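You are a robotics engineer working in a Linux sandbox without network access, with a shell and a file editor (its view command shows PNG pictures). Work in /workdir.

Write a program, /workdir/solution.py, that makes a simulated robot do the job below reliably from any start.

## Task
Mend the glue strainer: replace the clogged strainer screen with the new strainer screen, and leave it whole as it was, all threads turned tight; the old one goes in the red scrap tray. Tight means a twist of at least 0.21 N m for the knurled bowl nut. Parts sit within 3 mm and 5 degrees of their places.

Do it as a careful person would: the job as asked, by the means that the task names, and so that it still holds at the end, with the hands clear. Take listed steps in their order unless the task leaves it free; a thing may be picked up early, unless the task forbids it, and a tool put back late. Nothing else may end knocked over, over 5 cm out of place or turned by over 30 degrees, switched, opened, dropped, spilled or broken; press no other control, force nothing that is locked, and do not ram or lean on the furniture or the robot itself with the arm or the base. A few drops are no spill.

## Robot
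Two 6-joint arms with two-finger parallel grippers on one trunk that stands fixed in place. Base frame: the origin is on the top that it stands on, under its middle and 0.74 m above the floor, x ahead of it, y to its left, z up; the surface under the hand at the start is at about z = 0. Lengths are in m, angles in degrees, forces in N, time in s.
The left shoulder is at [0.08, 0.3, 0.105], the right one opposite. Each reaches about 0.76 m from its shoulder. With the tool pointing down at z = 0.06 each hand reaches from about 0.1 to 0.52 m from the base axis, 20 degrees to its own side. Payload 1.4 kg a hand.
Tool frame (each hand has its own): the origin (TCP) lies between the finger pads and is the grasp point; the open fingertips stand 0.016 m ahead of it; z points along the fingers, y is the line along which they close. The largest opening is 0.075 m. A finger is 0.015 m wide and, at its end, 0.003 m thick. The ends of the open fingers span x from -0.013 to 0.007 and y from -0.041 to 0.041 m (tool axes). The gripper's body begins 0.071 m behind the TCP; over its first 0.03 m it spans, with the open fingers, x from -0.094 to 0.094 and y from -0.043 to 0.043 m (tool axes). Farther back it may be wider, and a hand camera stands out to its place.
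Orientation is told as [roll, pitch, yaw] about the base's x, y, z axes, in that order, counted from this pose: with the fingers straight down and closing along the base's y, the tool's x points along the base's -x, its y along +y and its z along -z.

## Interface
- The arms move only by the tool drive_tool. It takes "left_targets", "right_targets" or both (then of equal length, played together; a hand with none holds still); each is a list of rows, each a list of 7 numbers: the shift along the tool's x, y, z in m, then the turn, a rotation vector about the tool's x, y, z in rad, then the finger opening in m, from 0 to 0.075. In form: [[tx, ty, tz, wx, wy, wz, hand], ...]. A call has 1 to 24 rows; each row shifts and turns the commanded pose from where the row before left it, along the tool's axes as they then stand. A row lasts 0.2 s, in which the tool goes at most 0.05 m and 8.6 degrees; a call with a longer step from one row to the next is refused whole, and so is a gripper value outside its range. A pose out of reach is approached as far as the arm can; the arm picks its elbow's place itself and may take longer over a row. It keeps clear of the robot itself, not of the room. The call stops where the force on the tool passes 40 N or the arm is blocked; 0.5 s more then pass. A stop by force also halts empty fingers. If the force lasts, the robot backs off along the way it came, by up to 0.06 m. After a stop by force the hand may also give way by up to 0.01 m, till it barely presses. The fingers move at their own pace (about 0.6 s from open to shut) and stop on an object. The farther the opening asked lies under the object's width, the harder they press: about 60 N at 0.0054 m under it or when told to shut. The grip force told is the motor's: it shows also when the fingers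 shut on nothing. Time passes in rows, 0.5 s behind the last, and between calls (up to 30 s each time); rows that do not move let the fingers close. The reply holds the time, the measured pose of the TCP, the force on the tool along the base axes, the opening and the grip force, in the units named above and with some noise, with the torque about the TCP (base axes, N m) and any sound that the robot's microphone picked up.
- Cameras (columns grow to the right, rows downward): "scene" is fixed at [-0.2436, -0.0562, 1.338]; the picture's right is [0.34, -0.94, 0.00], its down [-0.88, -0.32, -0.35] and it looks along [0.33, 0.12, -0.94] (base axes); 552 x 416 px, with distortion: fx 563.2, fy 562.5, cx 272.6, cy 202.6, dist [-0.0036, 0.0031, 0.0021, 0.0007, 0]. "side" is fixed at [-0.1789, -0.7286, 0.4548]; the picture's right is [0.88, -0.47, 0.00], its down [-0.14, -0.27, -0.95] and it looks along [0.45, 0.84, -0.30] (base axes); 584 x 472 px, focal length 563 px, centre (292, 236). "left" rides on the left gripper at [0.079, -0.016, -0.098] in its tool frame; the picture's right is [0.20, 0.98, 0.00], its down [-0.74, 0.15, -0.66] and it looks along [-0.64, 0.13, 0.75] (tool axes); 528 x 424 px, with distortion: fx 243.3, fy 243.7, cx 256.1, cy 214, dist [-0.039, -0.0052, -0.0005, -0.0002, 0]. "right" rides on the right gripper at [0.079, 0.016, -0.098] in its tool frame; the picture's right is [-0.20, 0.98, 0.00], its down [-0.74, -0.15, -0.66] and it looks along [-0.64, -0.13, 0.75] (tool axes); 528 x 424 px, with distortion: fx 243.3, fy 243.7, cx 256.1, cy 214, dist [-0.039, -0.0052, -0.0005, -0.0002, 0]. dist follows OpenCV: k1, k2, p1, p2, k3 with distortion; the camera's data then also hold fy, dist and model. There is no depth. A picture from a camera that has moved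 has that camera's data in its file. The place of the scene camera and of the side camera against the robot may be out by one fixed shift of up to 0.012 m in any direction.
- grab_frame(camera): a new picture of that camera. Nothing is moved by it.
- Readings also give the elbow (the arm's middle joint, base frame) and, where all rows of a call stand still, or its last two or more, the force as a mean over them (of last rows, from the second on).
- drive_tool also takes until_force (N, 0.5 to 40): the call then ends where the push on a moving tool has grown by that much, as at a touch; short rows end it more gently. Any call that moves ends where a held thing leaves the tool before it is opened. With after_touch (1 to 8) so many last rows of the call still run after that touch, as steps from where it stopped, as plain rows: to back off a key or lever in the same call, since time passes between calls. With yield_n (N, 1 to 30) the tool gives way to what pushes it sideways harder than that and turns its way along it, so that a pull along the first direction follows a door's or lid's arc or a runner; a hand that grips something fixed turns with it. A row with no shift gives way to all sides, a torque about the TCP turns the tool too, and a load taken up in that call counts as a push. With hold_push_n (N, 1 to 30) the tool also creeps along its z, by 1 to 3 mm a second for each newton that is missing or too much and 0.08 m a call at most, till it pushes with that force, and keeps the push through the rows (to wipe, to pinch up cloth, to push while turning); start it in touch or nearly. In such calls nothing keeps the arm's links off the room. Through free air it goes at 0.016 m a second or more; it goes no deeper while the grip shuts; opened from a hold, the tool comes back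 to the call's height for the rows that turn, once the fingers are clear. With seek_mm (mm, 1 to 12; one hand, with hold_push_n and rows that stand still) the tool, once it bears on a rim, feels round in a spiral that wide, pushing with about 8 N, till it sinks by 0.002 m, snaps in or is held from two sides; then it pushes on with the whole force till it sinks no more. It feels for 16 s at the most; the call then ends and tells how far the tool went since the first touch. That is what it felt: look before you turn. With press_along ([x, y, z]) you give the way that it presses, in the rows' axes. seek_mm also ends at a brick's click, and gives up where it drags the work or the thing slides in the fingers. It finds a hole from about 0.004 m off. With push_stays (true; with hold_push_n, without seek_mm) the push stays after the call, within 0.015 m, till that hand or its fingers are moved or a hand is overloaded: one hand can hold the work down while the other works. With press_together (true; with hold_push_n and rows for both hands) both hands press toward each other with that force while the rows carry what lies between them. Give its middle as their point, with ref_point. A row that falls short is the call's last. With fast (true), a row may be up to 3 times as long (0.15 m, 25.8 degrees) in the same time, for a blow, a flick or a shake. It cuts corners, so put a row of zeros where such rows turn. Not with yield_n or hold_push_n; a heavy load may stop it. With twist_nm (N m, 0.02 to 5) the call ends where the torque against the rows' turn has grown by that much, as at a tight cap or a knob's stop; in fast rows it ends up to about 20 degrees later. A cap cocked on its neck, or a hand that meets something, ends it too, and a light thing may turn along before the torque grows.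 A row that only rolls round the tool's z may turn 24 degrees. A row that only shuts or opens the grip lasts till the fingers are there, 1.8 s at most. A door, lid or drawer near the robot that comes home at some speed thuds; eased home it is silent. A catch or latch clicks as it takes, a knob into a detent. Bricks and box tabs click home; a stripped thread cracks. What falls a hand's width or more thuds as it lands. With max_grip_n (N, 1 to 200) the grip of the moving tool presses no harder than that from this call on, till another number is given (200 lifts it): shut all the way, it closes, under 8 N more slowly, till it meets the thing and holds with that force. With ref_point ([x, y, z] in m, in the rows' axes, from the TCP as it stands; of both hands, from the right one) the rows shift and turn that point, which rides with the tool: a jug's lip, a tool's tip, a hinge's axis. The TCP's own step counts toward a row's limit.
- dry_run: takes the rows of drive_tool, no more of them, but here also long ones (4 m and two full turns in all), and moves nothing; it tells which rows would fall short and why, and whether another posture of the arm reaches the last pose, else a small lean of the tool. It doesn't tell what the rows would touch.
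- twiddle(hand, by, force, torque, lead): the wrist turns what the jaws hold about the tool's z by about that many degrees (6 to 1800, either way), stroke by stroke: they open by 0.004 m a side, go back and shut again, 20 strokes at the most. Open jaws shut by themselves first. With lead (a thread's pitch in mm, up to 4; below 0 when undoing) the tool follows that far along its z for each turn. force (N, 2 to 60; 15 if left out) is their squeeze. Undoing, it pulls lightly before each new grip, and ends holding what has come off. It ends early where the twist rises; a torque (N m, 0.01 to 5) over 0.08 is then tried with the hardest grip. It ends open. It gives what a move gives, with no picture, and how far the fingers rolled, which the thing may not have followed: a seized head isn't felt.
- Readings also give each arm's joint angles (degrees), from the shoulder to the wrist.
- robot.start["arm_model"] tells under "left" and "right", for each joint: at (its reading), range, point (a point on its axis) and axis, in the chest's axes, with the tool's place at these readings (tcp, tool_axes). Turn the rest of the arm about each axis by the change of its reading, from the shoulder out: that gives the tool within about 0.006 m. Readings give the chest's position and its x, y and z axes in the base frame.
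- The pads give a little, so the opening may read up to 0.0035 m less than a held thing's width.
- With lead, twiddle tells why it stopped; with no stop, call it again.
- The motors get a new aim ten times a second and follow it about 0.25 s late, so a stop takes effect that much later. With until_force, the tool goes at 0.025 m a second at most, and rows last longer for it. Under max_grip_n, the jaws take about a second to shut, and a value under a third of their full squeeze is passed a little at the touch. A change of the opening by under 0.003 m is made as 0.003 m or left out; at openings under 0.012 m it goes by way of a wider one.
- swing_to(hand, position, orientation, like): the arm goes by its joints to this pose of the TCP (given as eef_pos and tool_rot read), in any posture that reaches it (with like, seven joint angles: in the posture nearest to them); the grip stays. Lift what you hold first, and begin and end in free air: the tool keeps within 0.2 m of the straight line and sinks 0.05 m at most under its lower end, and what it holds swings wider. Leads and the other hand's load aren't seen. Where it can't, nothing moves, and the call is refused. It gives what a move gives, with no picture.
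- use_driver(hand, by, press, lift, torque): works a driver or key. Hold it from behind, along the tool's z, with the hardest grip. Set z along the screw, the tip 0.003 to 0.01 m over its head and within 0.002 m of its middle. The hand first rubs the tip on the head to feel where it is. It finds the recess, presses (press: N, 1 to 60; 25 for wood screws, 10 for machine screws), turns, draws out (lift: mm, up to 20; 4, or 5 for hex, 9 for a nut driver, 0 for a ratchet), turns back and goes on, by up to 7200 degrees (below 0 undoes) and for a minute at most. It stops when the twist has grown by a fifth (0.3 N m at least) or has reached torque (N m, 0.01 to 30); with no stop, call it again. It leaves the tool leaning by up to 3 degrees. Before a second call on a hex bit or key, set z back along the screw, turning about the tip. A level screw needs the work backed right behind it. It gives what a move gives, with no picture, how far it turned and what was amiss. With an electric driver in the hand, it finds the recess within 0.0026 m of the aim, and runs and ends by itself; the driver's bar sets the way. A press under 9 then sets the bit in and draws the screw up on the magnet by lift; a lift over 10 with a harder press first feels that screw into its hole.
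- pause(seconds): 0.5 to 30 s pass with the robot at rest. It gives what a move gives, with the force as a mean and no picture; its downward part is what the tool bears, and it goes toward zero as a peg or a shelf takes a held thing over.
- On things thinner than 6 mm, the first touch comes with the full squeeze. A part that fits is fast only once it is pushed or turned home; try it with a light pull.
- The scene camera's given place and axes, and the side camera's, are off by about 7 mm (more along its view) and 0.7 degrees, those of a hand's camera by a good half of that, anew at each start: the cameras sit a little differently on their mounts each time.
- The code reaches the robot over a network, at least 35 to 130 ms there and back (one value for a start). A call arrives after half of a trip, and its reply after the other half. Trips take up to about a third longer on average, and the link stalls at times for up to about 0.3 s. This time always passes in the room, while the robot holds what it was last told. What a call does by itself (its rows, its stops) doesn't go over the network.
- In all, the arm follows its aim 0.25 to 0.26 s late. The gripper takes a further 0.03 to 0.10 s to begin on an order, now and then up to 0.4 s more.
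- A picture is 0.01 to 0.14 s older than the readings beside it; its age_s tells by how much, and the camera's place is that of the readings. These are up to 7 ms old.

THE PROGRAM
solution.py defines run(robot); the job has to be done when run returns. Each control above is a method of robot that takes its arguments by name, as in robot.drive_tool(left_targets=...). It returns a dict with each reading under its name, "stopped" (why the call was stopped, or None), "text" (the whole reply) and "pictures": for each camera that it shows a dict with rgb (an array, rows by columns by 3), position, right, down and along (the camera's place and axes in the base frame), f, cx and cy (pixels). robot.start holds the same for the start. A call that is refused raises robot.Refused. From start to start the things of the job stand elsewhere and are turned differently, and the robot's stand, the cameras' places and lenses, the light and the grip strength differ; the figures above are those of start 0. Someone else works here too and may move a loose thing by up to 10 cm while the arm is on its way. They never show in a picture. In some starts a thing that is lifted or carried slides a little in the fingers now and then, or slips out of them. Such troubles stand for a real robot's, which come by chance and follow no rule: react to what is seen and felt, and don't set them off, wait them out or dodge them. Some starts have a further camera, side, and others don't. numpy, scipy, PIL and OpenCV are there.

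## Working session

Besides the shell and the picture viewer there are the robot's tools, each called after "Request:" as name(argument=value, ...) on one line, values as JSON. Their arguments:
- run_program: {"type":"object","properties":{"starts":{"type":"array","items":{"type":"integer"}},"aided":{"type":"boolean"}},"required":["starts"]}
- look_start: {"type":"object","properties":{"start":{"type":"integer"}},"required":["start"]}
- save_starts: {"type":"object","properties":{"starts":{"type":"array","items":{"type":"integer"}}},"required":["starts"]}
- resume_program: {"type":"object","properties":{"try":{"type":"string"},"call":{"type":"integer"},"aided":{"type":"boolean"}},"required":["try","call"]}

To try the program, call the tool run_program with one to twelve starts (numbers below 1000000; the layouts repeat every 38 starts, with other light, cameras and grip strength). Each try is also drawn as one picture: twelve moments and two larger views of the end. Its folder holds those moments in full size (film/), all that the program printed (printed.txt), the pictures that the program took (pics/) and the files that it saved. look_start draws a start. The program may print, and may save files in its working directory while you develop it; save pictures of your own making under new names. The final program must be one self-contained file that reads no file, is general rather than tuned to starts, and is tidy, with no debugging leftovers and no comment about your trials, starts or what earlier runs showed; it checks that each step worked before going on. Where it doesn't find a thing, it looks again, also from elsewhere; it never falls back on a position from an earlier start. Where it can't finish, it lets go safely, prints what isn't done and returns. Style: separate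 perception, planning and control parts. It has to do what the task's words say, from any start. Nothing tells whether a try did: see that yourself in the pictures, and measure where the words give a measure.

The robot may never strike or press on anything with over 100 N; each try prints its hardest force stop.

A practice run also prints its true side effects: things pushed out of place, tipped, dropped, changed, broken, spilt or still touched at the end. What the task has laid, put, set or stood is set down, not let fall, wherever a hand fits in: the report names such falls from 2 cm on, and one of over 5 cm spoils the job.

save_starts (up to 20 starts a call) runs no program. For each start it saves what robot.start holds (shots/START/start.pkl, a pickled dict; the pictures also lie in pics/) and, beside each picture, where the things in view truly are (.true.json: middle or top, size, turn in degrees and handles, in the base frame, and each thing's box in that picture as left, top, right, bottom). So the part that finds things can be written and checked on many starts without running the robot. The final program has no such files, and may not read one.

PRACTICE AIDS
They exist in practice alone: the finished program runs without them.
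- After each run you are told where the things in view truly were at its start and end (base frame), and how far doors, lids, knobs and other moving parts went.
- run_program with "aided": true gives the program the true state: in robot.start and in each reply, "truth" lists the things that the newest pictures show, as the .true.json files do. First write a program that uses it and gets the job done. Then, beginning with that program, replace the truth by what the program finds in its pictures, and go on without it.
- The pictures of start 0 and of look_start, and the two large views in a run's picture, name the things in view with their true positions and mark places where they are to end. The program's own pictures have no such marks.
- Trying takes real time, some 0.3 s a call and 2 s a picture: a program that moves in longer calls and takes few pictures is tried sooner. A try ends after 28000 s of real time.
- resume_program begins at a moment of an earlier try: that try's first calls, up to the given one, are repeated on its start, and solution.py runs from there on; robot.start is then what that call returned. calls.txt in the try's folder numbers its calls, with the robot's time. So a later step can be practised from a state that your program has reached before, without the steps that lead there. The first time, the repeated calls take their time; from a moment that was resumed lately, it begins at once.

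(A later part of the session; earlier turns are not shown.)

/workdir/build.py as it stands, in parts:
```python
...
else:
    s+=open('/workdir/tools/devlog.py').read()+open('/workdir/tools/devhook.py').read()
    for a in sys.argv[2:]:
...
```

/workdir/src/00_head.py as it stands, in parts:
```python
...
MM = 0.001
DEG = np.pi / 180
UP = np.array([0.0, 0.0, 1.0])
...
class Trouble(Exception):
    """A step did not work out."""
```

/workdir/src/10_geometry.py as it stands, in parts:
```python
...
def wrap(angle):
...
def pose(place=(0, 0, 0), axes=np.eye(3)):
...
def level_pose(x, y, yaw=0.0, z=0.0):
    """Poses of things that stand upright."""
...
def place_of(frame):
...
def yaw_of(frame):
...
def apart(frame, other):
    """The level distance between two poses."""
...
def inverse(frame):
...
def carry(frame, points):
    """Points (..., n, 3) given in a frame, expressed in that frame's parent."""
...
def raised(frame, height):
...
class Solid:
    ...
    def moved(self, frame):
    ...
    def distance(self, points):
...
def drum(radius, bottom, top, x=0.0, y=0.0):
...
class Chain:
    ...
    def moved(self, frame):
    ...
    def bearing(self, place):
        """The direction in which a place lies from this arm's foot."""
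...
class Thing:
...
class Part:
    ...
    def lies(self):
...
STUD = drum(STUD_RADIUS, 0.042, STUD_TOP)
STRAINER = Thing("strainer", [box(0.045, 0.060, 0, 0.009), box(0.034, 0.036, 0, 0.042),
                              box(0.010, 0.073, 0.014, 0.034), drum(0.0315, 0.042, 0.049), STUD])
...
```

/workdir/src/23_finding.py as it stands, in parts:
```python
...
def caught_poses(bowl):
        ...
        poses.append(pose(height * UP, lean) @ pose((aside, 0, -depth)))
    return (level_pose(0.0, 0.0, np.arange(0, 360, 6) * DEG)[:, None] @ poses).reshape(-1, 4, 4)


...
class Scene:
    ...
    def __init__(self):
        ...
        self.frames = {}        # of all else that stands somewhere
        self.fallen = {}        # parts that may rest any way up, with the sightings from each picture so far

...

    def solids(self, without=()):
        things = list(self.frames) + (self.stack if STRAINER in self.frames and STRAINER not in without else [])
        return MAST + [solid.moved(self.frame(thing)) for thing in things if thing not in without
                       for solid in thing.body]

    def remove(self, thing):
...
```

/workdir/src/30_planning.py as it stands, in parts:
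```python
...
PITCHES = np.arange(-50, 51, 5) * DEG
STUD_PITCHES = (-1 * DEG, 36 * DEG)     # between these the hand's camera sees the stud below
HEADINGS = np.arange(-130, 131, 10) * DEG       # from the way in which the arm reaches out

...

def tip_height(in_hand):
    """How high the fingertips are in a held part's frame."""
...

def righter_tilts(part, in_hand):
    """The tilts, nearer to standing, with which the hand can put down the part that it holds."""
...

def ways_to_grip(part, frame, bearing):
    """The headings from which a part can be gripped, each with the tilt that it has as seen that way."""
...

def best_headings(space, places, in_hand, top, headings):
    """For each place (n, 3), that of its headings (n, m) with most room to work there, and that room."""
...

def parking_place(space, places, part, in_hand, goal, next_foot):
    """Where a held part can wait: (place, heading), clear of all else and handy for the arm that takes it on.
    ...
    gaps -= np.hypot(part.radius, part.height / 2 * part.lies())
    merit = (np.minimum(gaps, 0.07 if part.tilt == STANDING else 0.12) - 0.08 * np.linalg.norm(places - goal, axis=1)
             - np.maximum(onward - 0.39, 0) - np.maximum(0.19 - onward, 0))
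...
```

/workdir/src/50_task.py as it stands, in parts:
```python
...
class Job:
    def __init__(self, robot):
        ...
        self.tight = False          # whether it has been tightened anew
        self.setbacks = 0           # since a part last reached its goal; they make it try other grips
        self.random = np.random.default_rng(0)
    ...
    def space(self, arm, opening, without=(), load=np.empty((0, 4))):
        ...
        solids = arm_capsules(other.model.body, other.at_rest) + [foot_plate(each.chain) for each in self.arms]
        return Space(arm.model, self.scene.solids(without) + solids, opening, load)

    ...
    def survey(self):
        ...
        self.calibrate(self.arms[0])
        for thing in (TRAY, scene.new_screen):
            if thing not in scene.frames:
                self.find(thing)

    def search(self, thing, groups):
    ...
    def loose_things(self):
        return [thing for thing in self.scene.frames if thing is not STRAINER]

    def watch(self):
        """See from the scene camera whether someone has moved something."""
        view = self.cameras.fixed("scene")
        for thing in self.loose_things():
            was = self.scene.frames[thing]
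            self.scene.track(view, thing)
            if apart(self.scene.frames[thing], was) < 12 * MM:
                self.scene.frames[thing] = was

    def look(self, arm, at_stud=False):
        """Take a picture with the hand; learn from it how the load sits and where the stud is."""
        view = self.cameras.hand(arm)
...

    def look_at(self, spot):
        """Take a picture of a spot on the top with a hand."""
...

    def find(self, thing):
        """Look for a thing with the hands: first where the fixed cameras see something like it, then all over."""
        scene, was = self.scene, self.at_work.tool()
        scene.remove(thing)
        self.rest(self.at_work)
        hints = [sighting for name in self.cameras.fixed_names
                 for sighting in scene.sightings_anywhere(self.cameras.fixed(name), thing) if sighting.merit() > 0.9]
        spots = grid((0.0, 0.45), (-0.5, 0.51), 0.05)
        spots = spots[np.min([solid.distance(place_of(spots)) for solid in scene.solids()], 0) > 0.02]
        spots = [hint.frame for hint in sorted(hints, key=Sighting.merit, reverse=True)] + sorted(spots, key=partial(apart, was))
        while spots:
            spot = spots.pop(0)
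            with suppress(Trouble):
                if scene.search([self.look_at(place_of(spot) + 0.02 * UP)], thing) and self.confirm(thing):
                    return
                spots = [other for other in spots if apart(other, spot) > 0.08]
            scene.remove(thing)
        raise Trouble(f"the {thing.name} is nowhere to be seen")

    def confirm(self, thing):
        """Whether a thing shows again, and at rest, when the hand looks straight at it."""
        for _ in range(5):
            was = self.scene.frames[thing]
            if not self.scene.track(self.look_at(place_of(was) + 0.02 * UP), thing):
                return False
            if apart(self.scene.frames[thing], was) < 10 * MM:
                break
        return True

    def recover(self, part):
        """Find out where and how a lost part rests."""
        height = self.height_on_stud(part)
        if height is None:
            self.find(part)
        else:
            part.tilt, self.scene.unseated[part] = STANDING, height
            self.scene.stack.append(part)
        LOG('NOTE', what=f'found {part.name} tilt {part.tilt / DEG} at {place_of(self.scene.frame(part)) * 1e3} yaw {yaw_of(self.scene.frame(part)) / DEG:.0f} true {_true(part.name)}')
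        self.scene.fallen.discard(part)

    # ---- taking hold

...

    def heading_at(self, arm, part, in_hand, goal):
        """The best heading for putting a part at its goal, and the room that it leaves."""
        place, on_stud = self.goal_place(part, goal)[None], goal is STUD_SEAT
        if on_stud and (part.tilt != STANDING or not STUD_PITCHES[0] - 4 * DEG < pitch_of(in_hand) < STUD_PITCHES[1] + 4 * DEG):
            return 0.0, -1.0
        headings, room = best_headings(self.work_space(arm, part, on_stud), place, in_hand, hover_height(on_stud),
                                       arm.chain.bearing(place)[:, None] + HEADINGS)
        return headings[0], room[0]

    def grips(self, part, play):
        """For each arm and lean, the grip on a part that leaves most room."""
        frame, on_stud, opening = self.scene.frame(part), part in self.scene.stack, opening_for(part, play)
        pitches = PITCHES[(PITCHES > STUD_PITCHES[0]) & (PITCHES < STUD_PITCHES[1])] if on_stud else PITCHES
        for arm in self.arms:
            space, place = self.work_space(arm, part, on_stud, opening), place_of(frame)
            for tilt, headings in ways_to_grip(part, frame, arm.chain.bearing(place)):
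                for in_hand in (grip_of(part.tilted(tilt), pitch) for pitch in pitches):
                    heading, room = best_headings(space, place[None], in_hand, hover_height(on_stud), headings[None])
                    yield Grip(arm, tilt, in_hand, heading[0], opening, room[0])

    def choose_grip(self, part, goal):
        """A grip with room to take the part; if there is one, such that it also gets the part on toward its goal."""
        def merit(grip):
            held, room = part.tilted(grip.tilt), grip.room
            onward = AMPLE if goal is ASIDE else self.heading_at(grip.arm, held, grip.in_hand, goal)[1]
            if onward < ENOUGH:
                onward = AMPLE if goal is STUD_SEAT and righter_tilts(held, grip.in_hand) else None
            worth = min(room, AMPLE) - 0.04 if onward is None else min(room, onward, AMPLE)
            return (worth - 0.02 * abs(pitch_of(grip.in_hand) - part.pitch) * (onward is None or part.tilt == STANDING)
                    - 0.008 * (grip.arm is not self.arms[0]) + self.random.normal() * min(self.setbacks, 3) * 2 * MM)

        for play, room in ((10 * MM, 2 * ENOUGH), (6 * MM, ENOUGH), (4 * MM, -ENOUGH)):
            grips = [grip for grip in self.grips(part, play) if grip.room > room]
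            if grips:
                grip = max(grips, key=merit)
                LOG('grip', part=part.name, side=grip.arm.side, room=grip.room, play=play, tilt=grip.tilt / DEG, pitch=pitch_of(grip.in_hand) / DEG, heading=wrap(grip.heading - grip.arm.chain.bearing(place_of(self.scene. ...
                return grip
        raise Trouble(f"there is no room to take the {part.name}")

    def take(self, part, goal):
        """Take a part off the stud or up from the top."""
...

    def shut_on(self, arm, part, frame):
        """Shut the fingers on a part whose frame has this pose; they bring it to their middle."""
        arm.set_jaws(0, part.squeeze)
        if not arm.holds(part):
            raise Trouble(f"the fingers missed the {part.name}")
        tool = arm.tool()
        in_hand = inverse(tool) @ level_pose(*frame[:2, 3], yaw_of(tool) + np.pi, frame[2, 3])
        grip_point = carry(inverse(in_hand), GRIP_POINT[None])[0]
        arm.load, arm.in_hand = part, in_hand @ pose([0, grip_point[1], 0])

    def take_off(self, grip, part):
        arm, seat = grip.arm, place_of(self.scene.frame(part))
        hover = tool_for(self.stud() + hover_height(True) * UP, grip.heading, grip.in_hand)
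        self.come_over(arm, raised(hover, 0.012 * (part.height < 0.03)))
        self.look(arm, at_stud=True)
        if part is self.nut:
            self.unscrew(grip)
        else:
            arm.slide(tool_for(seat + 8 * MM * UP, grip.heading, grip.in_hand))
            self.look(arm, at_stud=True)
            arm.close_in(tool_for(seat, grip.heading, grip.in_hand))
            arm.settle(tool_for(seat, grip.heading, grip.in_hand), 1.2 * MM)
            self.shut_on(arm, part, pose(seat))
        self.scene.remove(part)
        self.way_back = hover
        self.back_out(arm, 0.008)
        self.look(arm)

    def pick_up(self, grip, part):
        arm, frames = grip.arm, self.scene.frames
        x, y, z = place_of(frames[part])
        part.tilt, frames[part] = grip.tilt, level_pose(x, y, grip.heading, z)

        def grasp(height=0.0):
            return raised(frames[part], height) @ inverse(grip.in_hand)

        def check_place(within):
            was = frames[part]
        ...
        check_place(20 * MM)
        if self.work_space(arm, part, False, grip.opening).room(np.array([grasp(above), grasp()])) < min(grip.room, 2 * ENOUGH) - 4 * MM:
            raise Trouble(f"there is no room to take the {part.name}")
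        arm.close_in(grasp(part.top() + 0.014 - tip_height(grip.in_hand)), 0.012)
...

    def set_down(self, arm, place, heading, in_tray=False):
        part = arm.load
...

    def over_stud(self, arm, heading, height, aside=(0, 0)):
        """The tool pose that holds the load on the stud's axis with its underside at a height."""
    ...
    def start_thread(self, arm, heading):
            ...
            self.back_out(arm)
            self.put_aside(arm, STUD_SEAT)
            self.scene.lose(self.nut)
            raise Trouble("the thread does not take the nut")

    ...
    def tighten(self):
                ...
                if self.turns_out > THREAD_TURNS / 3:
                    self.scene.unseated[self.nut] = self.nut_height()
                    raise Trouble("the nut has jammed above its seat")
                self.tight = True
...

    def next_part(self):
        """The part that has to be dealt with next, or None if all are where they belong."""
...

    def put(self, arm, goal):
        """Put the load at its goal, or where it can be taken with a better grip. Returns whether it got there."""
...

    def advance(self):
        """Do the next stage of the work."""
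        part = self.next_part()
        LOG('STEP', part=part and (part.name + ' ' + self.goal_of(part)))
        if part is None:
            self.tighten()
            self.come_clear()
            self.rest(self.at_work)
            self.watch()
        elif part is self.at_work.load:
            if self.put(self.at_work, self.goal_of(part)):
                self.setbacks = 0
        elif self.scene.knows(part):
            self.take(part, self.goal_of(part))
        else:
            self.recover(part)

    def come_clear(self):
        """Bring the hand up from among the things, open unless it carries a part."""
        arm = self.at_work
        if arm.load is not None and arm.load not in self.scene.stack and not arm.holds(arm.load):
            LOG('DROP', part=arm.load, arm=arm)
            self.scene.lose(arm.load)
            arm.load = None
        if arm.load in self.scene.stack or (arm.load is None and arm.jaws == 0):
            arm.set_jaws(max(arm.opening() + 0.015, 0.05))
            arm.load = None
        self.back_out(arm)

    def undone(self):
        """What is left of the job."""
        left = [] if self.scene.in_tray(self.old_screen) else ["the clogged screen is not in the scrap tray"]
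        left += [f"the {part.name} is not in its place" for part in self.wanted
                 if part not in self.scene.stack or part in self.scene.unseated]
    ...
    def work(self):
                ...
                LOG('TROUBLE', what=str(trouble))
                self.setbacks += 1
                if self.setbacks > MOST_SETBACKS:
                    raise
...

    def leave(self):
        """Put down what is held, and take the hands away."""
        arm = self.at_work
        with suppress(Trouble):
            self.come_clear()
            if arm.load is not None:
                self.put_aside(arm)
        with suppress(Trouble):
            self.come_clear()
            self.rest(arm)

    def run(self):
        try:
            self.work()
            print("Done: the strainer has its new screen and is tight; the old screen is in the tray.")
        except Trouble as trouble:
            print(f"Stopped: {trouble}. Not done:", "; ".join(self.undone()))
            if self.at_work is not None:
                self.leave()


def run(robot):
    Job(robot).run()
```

```bash
cd /workdir && export OMP_NUM_THREADS=1 && cat > /tmp/e.py <<'EOF'
import sys; sys.path.insert(0,'/workdir/tools')
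from ed import *
# geometry
sub('10','''STRAINER = Thing(''','''ROUND_STUD = drum(0.035, 0.042, 0.15)       # where a lost part may be caught
STRAINER = Thing(''')
# finding
sub('23','''    return (level_pose(0.0, 0.0, np.arange(0, 360, 6) * DEG)[:, None] @ poses).reshape(-1, 4, 4)
''','''    ways = level_pose(0.0, 0.0, np.arange(0, 360, 6) * DEG)[:, None]
    return (ways @ poses @ inverse(ways)).reshape(-1, 4, 4)
''')
sub('23','''        self.fallen = {}        # parts''','''        self.obstacles = []     # solids where something was felt that was not seen
        self.fallen = {}        # parts''')
sub('23','''    def solids(self, without=()):''','''    def askew(self, thing):
        """The motion from sitting upright and centred on the stud to how a thing sits there."""
        if thing not in self.unseated:
            return np.eye(4)
        frame = self.unseated[thing]
        return frame @ inverse(raised(self.frames[STRAINER], frame[2, 3]))

    def solids(self, without=()):''')
sub('23','''        return MAST + [solid.moved(self.frame(thing)) for thing in things if thing not in without
                       for solid in thing.body]
''','''        return MAST + self.obstacles + [solid.moved(self.frame(thing)) for thing in things if thing not in without
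                                        for solid in thing.body]

    def unsafe(self):
        """Solids to keep clear of as long as a part is lost."""
        return [ROUND_STUD.moved(self.frames[STRAINER])] if set(self.fallen) - set(self.frames) else []
''')
# planning
between('30','def righter_tilts','def ways_to_grip','''def righter_tilt(part, in_hand, spare=0.0):
    """A tilt with which the hand can let go of its part so that it comes to rest nearer to standing, or None.

    The hand leans less than it could by `spare`.
    """
    for rest in [STANDING] if part.lies() else [LYING, -LYING] if part.tilt == FLIPPED else []:
        pitch, (low, high) = pitch_of(retilted(part, in_hand, rest)), PUT_PITCHES[abs(rest)]
        short = pitch - np.clip(pitch, low + spare, high - spare)
        if abs(short) < MOST_TIPPING:
            return rest + short
    return None


def resting_tilt(tilt):
    return round(tilt / LYING) * LYING


''')
sub('30','''HEADINGS = ''','''PUT_PITCHES = {STANDING: (-10 * DEG, 55 * DEG), LYING: (-38 * DEG, 38 * DEG)}
MOST_TIPPING = 17 * DEG     # a part let go this far from a way of resting falls into it
HEADINGS = ''')
between('30','def best_headings','def parking_place','''def best_headings(space, places, in_hand, top, headings, askew=np.eye(4)):
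    """For each place (n, 3), that of its headings (n, m) with most room to work there, and that room."""
    runs = upright_runs(places[:, None], headings, in_hand, top)
    room = space.room(runs if np.allclose(askew, np.eye(4)) else np.concatenate([runs, askew @ runs], -3))
    turned = wrap(headings - space.chain.bearing(places)[:, None])
    merit = np.minimum(room, MARGIN) - 0.2 * np.clip(room, ENOUGH, AMPLE) * turned ** 2
    best = np.arange(len(places)), merit.argmax(1)
    return headings[best], room[best]


''')
sub('30','0.07 if part.tilt == STANDING else 0.12','0.12 if part.lies() or part.tilt == FLIPPED else 0.07')
# task
sub('50','''        self.setbacks = 0           # since''','''        self.dropped = set()        # parts that have slipped out and not been taken up since
        self.setbacks = 0           # since''')
sub('50','''        return Space(arm.model, self.scene.solids(without) + solids, opening, load)''','''        return Space(arm.model, self.scene.solids(without) + self.scene.unsafe() + solids, opening, load)''')
between('50','    def watch(self)','    def look(self','''    def watch(self):
        """See from the scene camera whether someone has moved something. Returns the things that show."""
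        view, frames, seen = self.cameras.fixed("scene"), self.scene.frames, []
        for thing in self.loose_things():
            was = frames[thing]
            seen += [thing] * self.scene.track(view, thing)
            if apart(frames[thing], was) < 12 * MM:
                frames[thing] = was
        return seen

''')
sub('50','''        return [thing for thing in self.scene.frames if thing is not STRAINER]''','''        return [thing for thing in self.scene.frames if thing is not STRAINER and self.scene.knows(thing)]''')
between('50','    def look_at(self','    def find(self','''    def look_at(self, spot, tried=()):
        """Take a picture of a spot on the top with a hand, from a posture unlike those tried."""
        arm = self.at_work
        if arm.load is None and np.linalg.norm(spot[:2] - arm.chain.base) > 0.45:
            arm = self.nearest_arm(spot)
        if self.calibrated:
            self.calibrate(arm)
        self.employ(arm)
        margin, hiders = MARGIN if self.calibrated else 0.05, self.scene.solids(self.scene.fallen)
        self.travel(arm, self.viewpoint(arm, spot[None], margin, tried, hiders))
        return self.look(arm)

    def pose_on_stud(self, part):
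        """How a part sits on the stud as seen from two sides, or None if it is not there."""
        arm, tried, views = self.arms[0], [], []
        self.calibrate(arm)
        for _ in range(2):
            self.travel(arm, self.viewpoint(arm, self.stud() + np.outer([0.0, 0.15], UP), MARGIN, tried))
            tried.append(arm.joints())
            views.append(self.look(arm, at_stud=True))
        return self.scene.pose_on_stud(views, part)

''')
between('50','    def find(self','    # ---- taking hold','''    def find(self, thing):
        """Look for a thing with the hands: first where the fixed cameras see something like it, then all over."""
        scene, start = self.scene, self.at_work.tool()
        scene.remove(thing)
        self.rest(self.at_work)
        hints = [sighting for name in self.cameras.fixed_names
                 for sighting in scene.sightings_anywhere(self.cameras.fixed(name), thing) if sighting.merit() > 0.9]
        hints.sort(key=Sighting.merit, reverse=True)
        spots = grid((0.0, 0.45), (-0.5, 0.51), 0.05)
        spots = spots[np.min([solid.distance(place_of(spots)) for solid in scene.solids()], 0) > 0.02]
        spots = [hint.frame for hint in hints] + sorted(spots, key=partial(apart, start))
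        while spots:
            spot = spots.pop(0)
            with suppress(Trouble):
                if scene.search([self.look_at(place_of(spot) + 0.02 * UP)], thing) and self.confirm(thing):
                    return
                spots = [other for other in spots if apart(other, spot) > 0.08]
            scene.remove(thing)
        raise Trouble(f"the {thing.name} is nowhere to be seen")

    def confirm(self, thing):
        """Whether a thing shows when the hand looks straight at it; a fallen part has to from three sides."""
        scene, tried, misses = self.scene, [], 0
        if thing in scene.fallen:
            scene.doubt(thing)
        while misses < 2 and len(tried) < 7:
            view = self.look_at(place_of(scene.frames[thing]) + 0.02 * UP, tried)
            tried.append(self.at_work.joints())
            if not scene.track(view, thing):
                misses += 1
            elif thing not in scene.fallen or len(scene.fallen[thing]) == 3:
                return True
        return False

    def recover(self, part):
        """Find out where and how a part rests that is lost or in doubt."""
        scene = self.scene
        if part not in scene.frames or not self.confirm(part):
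            scene.remove(part)
            frame = self.pose_on_stud(part) if len(scene.stack) <= self.level(part) else None
            if frame is None:
                self.find(part)
            else:
                part.tilt, scene.unseated[part] = STANDING, frame
                scene.stack.append(part)
        LOG('NOTE', what=f'found {part.name} tilt {part.tilt / DEG} at {place_of(self.scene.frame(part)) * 1e3} yaw {yaw_of(self.scene.frame(part)) / DEG:.0f} true {_true(part.name)}')
        del scene.fallen[part]

''')
sub('50','''        for thing in (TRAY, scene.new_screen):
            if thing not in scene.frames:
                self.find(thing)
''','''        if TRAY not in scene.frames:
            self.find(TRAY)
        if scene.new_screen not in scene.frames:
            scene.doubt(scene.new_screen)
''')
between('50','    def heading_at','    def shut_on','''    def heading_at(self, arm, part, in_hand, goal):
        """The best heading for putting a part at its goal, and the room that it leaves."""
        place, on_stud = self.goal_place(part, goal)[None], goal is STUD_SEAT
        if on_stud and (part.tilt != STANDING or not sees_stud(pitch_of(in_hand), 4 * DEG)):
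            return 0.0, -1.0
        headings, room = best_headings(self.work_space(arm, part, on_stud), place, in_hand, hover_height(on_stud),
                                       arm.chain.bearing(place)[:, None] + HEADINGS)
        return headings[0], room[0]

    def grips(self, part, play):
        """For each arm and lean, the grip on a part that leaves most room."""
        askew, on_stud, opening = self.scene.askew(part), part in self.scene.stack, opening_for(part, play)
        frame = inverse(askew) @ self.scene.frame(part)
        for arm in self.arms:
            space, place = self.work_space(arm, part, on_stud, opening), place_of(frame)
            for tilt, headings in ways_to_grip(part, frame, arm.chain.bearing(place)):
                for pitch in filter(sees_stud, PITCHES) if on_stud else PITCHES:
                    in_hand = grip_of(part.tilted(tilt), pitch)
                    heading, room = best_headings(space, place[None], in_hand, hover_height(on_stud),
                                                  headings[None], askew)
                    yield Grip(arm, tilt, in_hand, heading[0], opening, room[0])

    def merit(self, grip, part, goal):
        """How good a grip is, in m of room; much less if it does not get the part on toward its goal."""
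        held, room = part.tilted(grip.tilt), min(grip.room, AMPLE)
        awkward = abs(pitch_of(grip.in_hand) - part.pitch)
        onward = AMPLE if goal is ASIDE else self.heading_at(grip.arm, held, grip.in_hand, goal)[1]
        righter = righter_tilt(held, grip.in_hand, 5 * DEG)
        if onward >= ENOUGH:
            worth = min(room, onward) - 0.02 * awkward
        elif goal is STUD_SEAT and righter is not None:
            worth = room - 0.05 * abs(righter - resting_tilt(righter))
        else:
            worth = room - 0.02 * awkward - 0.04
        return worth - 0.008 * (grip.arm is not self.arms[0]) + self.random.normal() * min(self.setbacks, 3) * 2 * MM

    def choose_grip(self, part, goal):
        """The best grip with room to take the part; where it is tight, with the fingers less open."""
        for play, room in ((10 * MM, 2 * ENOUGH), (6 * MM, ENOUGH), (4 * MM, -ENOUGH)):
            grips = [grip for grip in self.grips(part, play) if grip.room > room]
            if grips:
                grip = max(grips, key=lambda grip: self.merit(grip, part, goal))
                LOG('grip', part=part.name, side=grip.arm.side, room=grip.room, play=play, tilt=grip.tilt / DEG, pitch=pitch_of(grip.in_hand) / DEG, heading=wrap(grip.heading - grip.arm.chain.bearing(place_of(self.scene.frame(part)))) / DEG)
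                return grip
        raise Trouble(f"there is no room to take the {part.name}")

    def check_stack(self):
        """Make sure that the uppermost part on the stud is there."""
        part = self.scene.stack[-1]
        frame = self.pose_on_stud(part)
        if frame is None:
            self.scene.lose(part)
            raise Trouble(f"the {part.name} is not on the stud")
        if frame[2, 3] > part.seat + 4 * MM:
            self.scene.unseated[part] = frame

    def take(self, part, goal):
        """Take a part off the stud or up from the top."""
        self.dropped.discard(part)
        self.watch()
        grip = self.choose_grip(part, goal)
        self.calibrate(grip.arm)
        grip.arm.set_jaws(grip.opening)
        if part in self.scene.stack:
            self.take_off(grip, part)
        else:
            self.pick_up(grip, part)

''')
sub('30','''def tip_height''','''def sees_stud(pitch, slack=1 * DEG):
    """Whether the hand's camera sees the stud below it when the hand leans so."""
    return -slack < pitch < 35 * DEG + slack


def tip_height''')
sub('30','''STUD_PITCHES = (-1 * DEG, 36 * DEG)     # between these the hand's camera sees the stud below
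''','')
between('50','    def shut_on','    def pick_up','''    def shut_on(self, arm, part, frame):
        """Shut the fingers on a part whose frame has this pose; they bring it to their middle."""
        arm.set_jaws(0, part.squeeze)
        if not arm.holds(part):
            raise Trouble(f"the fingers missed the {part.name}")
        in_hand = inverse(arm.tool()) @ frame
        in_hand = in_hand @ level_pose(0.0, 0.0, -np.arctan2(in_hand[1, 0], in_hand[1, 1]))
        grip_point = carry(inverse(in_hand), GRIP_POINT[None])[0]
        arm.load, arm.in_hand = part, in_hand @ pose([0, grip_point[1], 0])

    def take_off(self, grip, part):
        arm, askew, frame = grip.arm, self.scene.askew(part), self.scene.frame(part)

        def upright(height):
            return tool_for(self.stud() + height * UP, grip.heading, grip.in_hand)

        seat, leans = frame[2, 3], askew[2, 2] < np.cos(2 * DEG)
        self.come_over(arm, upright(hover_height(True) + 0.012 * (part.height < 0.03)))
        self.look(arm, at_stud=True)
        if part is self.nut:
            self.unscrew(grip)
        else:
            if leans:
                arm.slide(askew @ upright(seat + part.height - part.reach + 0.015))
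            arm.slide(askew @ upright(seat + 8 * MM))
            self.look(arm, at_stud=True)
            arm.close_in(askew @ upright(seat))
            arm.settle(askew @ upright(seat), 1.2 * MM)
            self.shut_on(arm, part, frame)
            if leans:
                arm.slide(upright(seat + 5 * MM), 0.004)
        self.scene.remove(part)
        self.way_back = upright(hover_height(True))
        self.back_out(arm, 0.008)
        self.look(arm)

''')
sub('50','''        if self.work_space(arm, part, False, grip.opening).room(np.array([grasp(above), grasp()])) < min(grip.room, 2 * ENOUGH) - 4 * MM:
''','''        room = self.work_space(arm, part, False, grip.opening).room(np.array([grasp(above), grasp()]))
        if room < min(grip.room, 2 * ENOUGH) - 4 * MM:
''')
between('50','    def set_down','    def over_stud','''    def lower(self, arm, place, heading):
        """Bring the load down till the top bears it."""
        def holding(height):
            return tool_for(place + height * UP, heading, arm.in_hand)

        arm.close_in(holding(10 * MM), 0.012)
        arm.close_in(holding(-PRESS), 0.004)
        for deeper in (2, 3, 4):
            if self.load_height(arm) < place[2] - (deeper - 2) * PRESS - 2 * MM:
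                arm.slide(holding(-deeper * PRESS), 0.004)
        LOG('down', arm=arm)
        if not -3 * PRESS < self.load_height(arm) - place[2] < 9 * MM:
            self.scene.obstacles.append(drum(0.03, 0, 0.02, *place[:2]))
            raise Trouble(f"the {arm.load.name} finds no level place to rest on")

    def set_down(self, arm, place, heading, in_tray=False):
        part, scene = arm.load, self.scene
        self.come_over(arm, tool_for(place + (hover_height(False) - place[2]) * UP, heading, arm.in_hand))
        seen, _ = self.look_down(arm)
        if in_tray:
            if TRAY not in seen:
                self.way_back = None
                self.find(TRAY)
            if TRAY not in seen or np.linalg.norm(self.goal_place(part, SCRAP) - place) > 0.02:
                raise Trouble("the tray is not where it was")
            place = self.goal_place(part, SCRAP)
        space = self.space(arm, opening_for(part), load=part_spheres(part, arm.in_hand))
        if space.room(tool_for(place, heading, arm.in_hand)[None]) < (0 if in_tray else ENOUGH):
            raise Trouble("the place is not free")
        self.lower(arm, place, heading)
        scene.frames[part] = level_pose(*arm.load_frame()[:2, 3], heading, place[2])
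        self.let_go(arm)
        self.way_back = raised(arm.tool(), clear_height(part, arm.in_hand))
        tipped, part.tilt = part.tilt != STANDING, resting_tilt(part.tilt)
        self.back_out(arm)
        if part in self.look_down(arm)[1] or tipped:
            scene.doubt(part)

    def put_aside(self, arm, goal=ASIDE):
        """Let the load wait on the top, on its way to a goal; nearer to standing if it is not and the grip allows."""
        part, target = arm.load, self.goal_place(arm.load, goal)
        tilts = [righter_tilt(part, arm.in_hand, spare) for spare in np.arange(0, 20, 4) * DEG] + [part.tilt]
        for tilt in dict.fromkeys(tilt for tilt in tilts if tilt is not None):
            held, in_hand = part.tilted(tilt), retilted(part, arm.in_hand, tilt)
            space = self.space(arm, opening_for(part), load=part_spheres(held, in_hand))
            found = parking_place(space, self.scene.bare_places(), held, in_hand, target,
                                  self.nearest_arm(target).chain.base)
            if found is not None:
                LOG('NOTE', what=f'aside {part.name} tilt {part.tilt / DEG:.0f} -> {tilt / DEG:.0f} pitch {pitch_of(in_hand) / DEG:.0f} at {found[0] * 1e3}') if part.tilt or tilt else None
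                part.tilt, arm.in_hand = tilt, in_hand
                return self.set_down(arm, *found)
        raise Trouble(f"there is no place for the {part.name}")

''')
sub('50','''                    self.scene.unseated[self.nut] = self.nut_height()
''','''                    self.scene.unseated[self.nut] = raised(self.scene.frames[STRAINER], self.nut_height())
''')
between('50','    def next_part','    def put(self','''    def level(self, part):
        """How many parts belong below it on the stud."""
        return 0 if part is self.old_screen else self.wanted.index(part)

    def next_part(self):
        """The part that has to be dealt with next, or None if all are where they belong."""
        scene, old = self.scene, self.old_screen
        if self.at_work.load is not None:
            return self.at_work.load
        if scene.fallen:
            return next(iter(scene.fallen))
        if scene.unseated or scene.stack != self.wanted[:len(scene.stack)]:
            return scene.stack[-1]
        if (not scene.in_tray(old) or old in self.dropped) and self.goal_of(old) is SCRAP:
            return old
        return next((part for part in self.wanted if part not in scene.stack), None)

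    def goal_of(self, part):
        if part is self.old_screen:
            return ASIDE if any(map(self.scene.in_tray, self.wanted)) else SCRAP
        below = [other for other in self.scene.stack if other is not part]
        return STUD_SEAT if below == self.wanted[:self.level(part)] else ASIDE

''')
between('50','    def advance','    def undone','''    def advance(self):
        """Do the next stage of the work."""
        part, scene = self.next_part(), self.scene
        LOG('STEP', part=part and (part.name + ' ' + self.goal_of(part)))
        if part is None:
            self.tighten()
            self.leave()
            if self.old_screen not in self.watch():
                scene.doubt(self.old_screen)
        elif part is self.at_work.load:
            if self.put(self.at_work, self.goal_of(part)):
                self.setbacks = 0
        elif not scene.knows(part):
            self.recover(part)
        elif not self.stack_is_sure:
            self.check_stack()
        else:
            self.take(part, self.goal_of(part))

    def come_clear(self):
        """Bring the hand up from among the things, open unless it carries a part."""
        arm = self.at_work
        if arm.load is not None and arm.load not in self.scene.stack and not arm.holds(arm.load):
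            LOG('DROP', part=arm.load, arm=arm)
            self.scene.lose(arm.load)
            self.dropped.add(arm.load)
            arm.load = None
        if arm.load in self.scene.stack or (arm.load is None and arm.jaws == 0):
            arm.set_jaws(max(arm.opening() + 0.015, 0.05))
            arm.load = None
        self.back_out(arm)

''')
between('50','    def check_stack','    def take(self','''    def check_stack(self):
        """Make sure that the uppermost part on the stud is there, and see how it sits."""
        scene = self.scene
        for part in scene.stack[-1:]:
            frame = self.pose_on_stud(part)
            if frame is None:
                scene.lose(part)
                raise Trouble(f"the {part.name} is not on the stud")
            if part in scene.unseated or (frame[2, 3] > part.seat + 4 * MM and part is not self.nut):
                scene.unseated[part] = frame
        self.stack_is_sure = True

''')
sub('50','''        self.setbacks = 0           # since''','''        self.stack_is_sure = True   # whether nothing has gone wrong since what is on the stud was last checked
        self.setbacks = 0           # since''')
sub('50','''                part.tilt, scene.unseated[part] = STANDING, frame
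''','''                part.tilt, scene.unseated[part], self.stack_is_sure = STANDING, frame, True
''')
sub('50','''                self.setbacks += 1
''','''                self.setbacks, self.stack_is_sure = self.setbacks + 1, False
''')
between('50','    def run(self)','def run(robot)','''    def run(self):
        try:
            self.work()
            print("Done: the strainer has its new screen and is tight; the old screen is in the tray.")
        except Trouble as trouble:
            print(f"Stopped: {trouble}. Not done:", "; ".join(self.undone()))
        finally:
            self.leave()


''')
between('50','    def leave(self)','    def run(self)','''    def leave(self):
        """Put down what is held, and take the hands away."""
        arm = self.at_work
        for _ in range(3 if arm else 0):
            with suppress(Trouble):
                self.come_clear()
                if arm.load is not None:
                    self.put_aside(arm)
                return self.rest(arm)

''')
sub('50','''            self.put_aside(arm, STUD_SEAT)
            self.scene.lose(self.nut)
''','''            self.put_aside(arm, STUD_SEAT)
            self.scene.doubt(self.nut)
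''')
EOF
python /tmp/e.py && python build.py dev && cat tools/fake.py | head -80
```

```text
2575 lines
import sys; sys.path.insert(0,'/workdir/tools')
from common import *
from scipy.spatial.transform import Rotation
class Fake:
    class Refused(Exception): pass
    def __init__(s,n,g):
        s.g=g; s.start=load(n); s.start['truth']=list(truth(n).values()); s.r=dict(s.start); s.rows=0; s.calls=0
        s.c={h:g['Chain'](s.start,h) for h in('left','right')}; s.q={h:s.c[h].zero.copy() for h in s.c}; s.T={h:s.c[h].forward(s.q[h]) for h in s.c}
    def drive_tool(s,left_targets=None,right_targets=None,**k):
        g=s.g; s.r=dict(s.r); s.calls+=1
        for h,rows in(('left',left_targets),('right',right_targets)):
            for r in rows or []:
                assert np.linalg.norm(r[:3])<=.05 and (np.linalg.norm(r[3:6])<=.15), r
                s.T[h]=s.T[h]@g['pose'](r[:3],g['turn'](r[3:6])); s.q[h]=s.c[h].solve(s.T[h],s.q[h]); s.r[h+'_opening']=r[6]; s.rows+=1
            s.r[h+'_eef_pos']=s.T[h][:3,3]; s.r[h+'_tool_rot']=Rotation.from_matrix(s.T[h][:3,:3]@g['FINGERS_DOWN']).as_euler('xyz',degrees=True); s.r[h+'_joint angles']=np.insert(np.degrees(s.q[h]),2,0)
        return s.r
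    def grab_frame(s,camera): return {'pictures':{}}
if __name__=='__main__':
    import time; os.chdir('/tmp'); 
    for n in map(int,sys.argv[1:]):
        g=src('solution.py'); t=time.time(); f=Fake(n,g); g['run'](f); print(n,time.time()-t,f.rows,f.calls,open('out.txt').read().count('no route'))
```

```bash
cd /workdir && export OMP_NUM_THREADS=1 && cat > /tmp/e.py <<'EOF'
import sys; sys.path.insert(0,'/workdir/tools')
from ed import *
sub('50','''            scene.remove(thing)
        raise Trouble(f"the {thing.name} is nowhere to be seen")''','''            scene.remove(thing)
        self.setbacks += MOST_SETBACKS // 3
        raise Trouble(f"the {thing.name} is nowhere to be seen")''')
EOF
python /tmp/e.py && python build.py dev && cat tools/replay.py
```

```text
2576 lines
"""Offline replay of a logged run with the solution it ran with (or the current src); collects hook data."""
import sys,os; sys.path.insert(0,'/workdir/tools')
from common import *
class Done(BaseException): pass
class Robot:
    class Refused(Exception): pass
    def __init__(s,L,upto): s.L=L; s.start=L[0][2]; s.n=0; s.upto=upto
    def __getattr__(s,name):
        def call(**kw):
            s.n+=1
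            if s.n>=len(s.L) or s.n>s.upto: raise Done()
            e=s.L[s.n]; assert e[0]==name,(s.n,e[0],name)
            if isinstance(e[2],str): raise s.Refused(e[2])
            return e[2]
        return call
def replay(run,hook=None,upto=10**9,code=None):
    d=rundir(run); L=calls(run); os.makedirs('/tmp/rp',exist_ok=True); os.chdir('/tmp/rp')
    import re
    text=re.sub(r'^REPLAY=.*\n','',open(code or d+'/solution.py').read(),flags=re.M)
    g={'__name__':'sol'}; import types; m=types.ModuleType('sol'); sys.modules['sol']=m; g=m.__dict__
    exec(compile(text,'solution.py','exec'),g)
    if hook: g['_HOOK'][0]=lambda tag,k: hook(g,g['_R'][0].n,tag,k)
    try: g['run'](Robot(L,upto))
    except Done: pass
    os.chdir('/workdir'); return g
```

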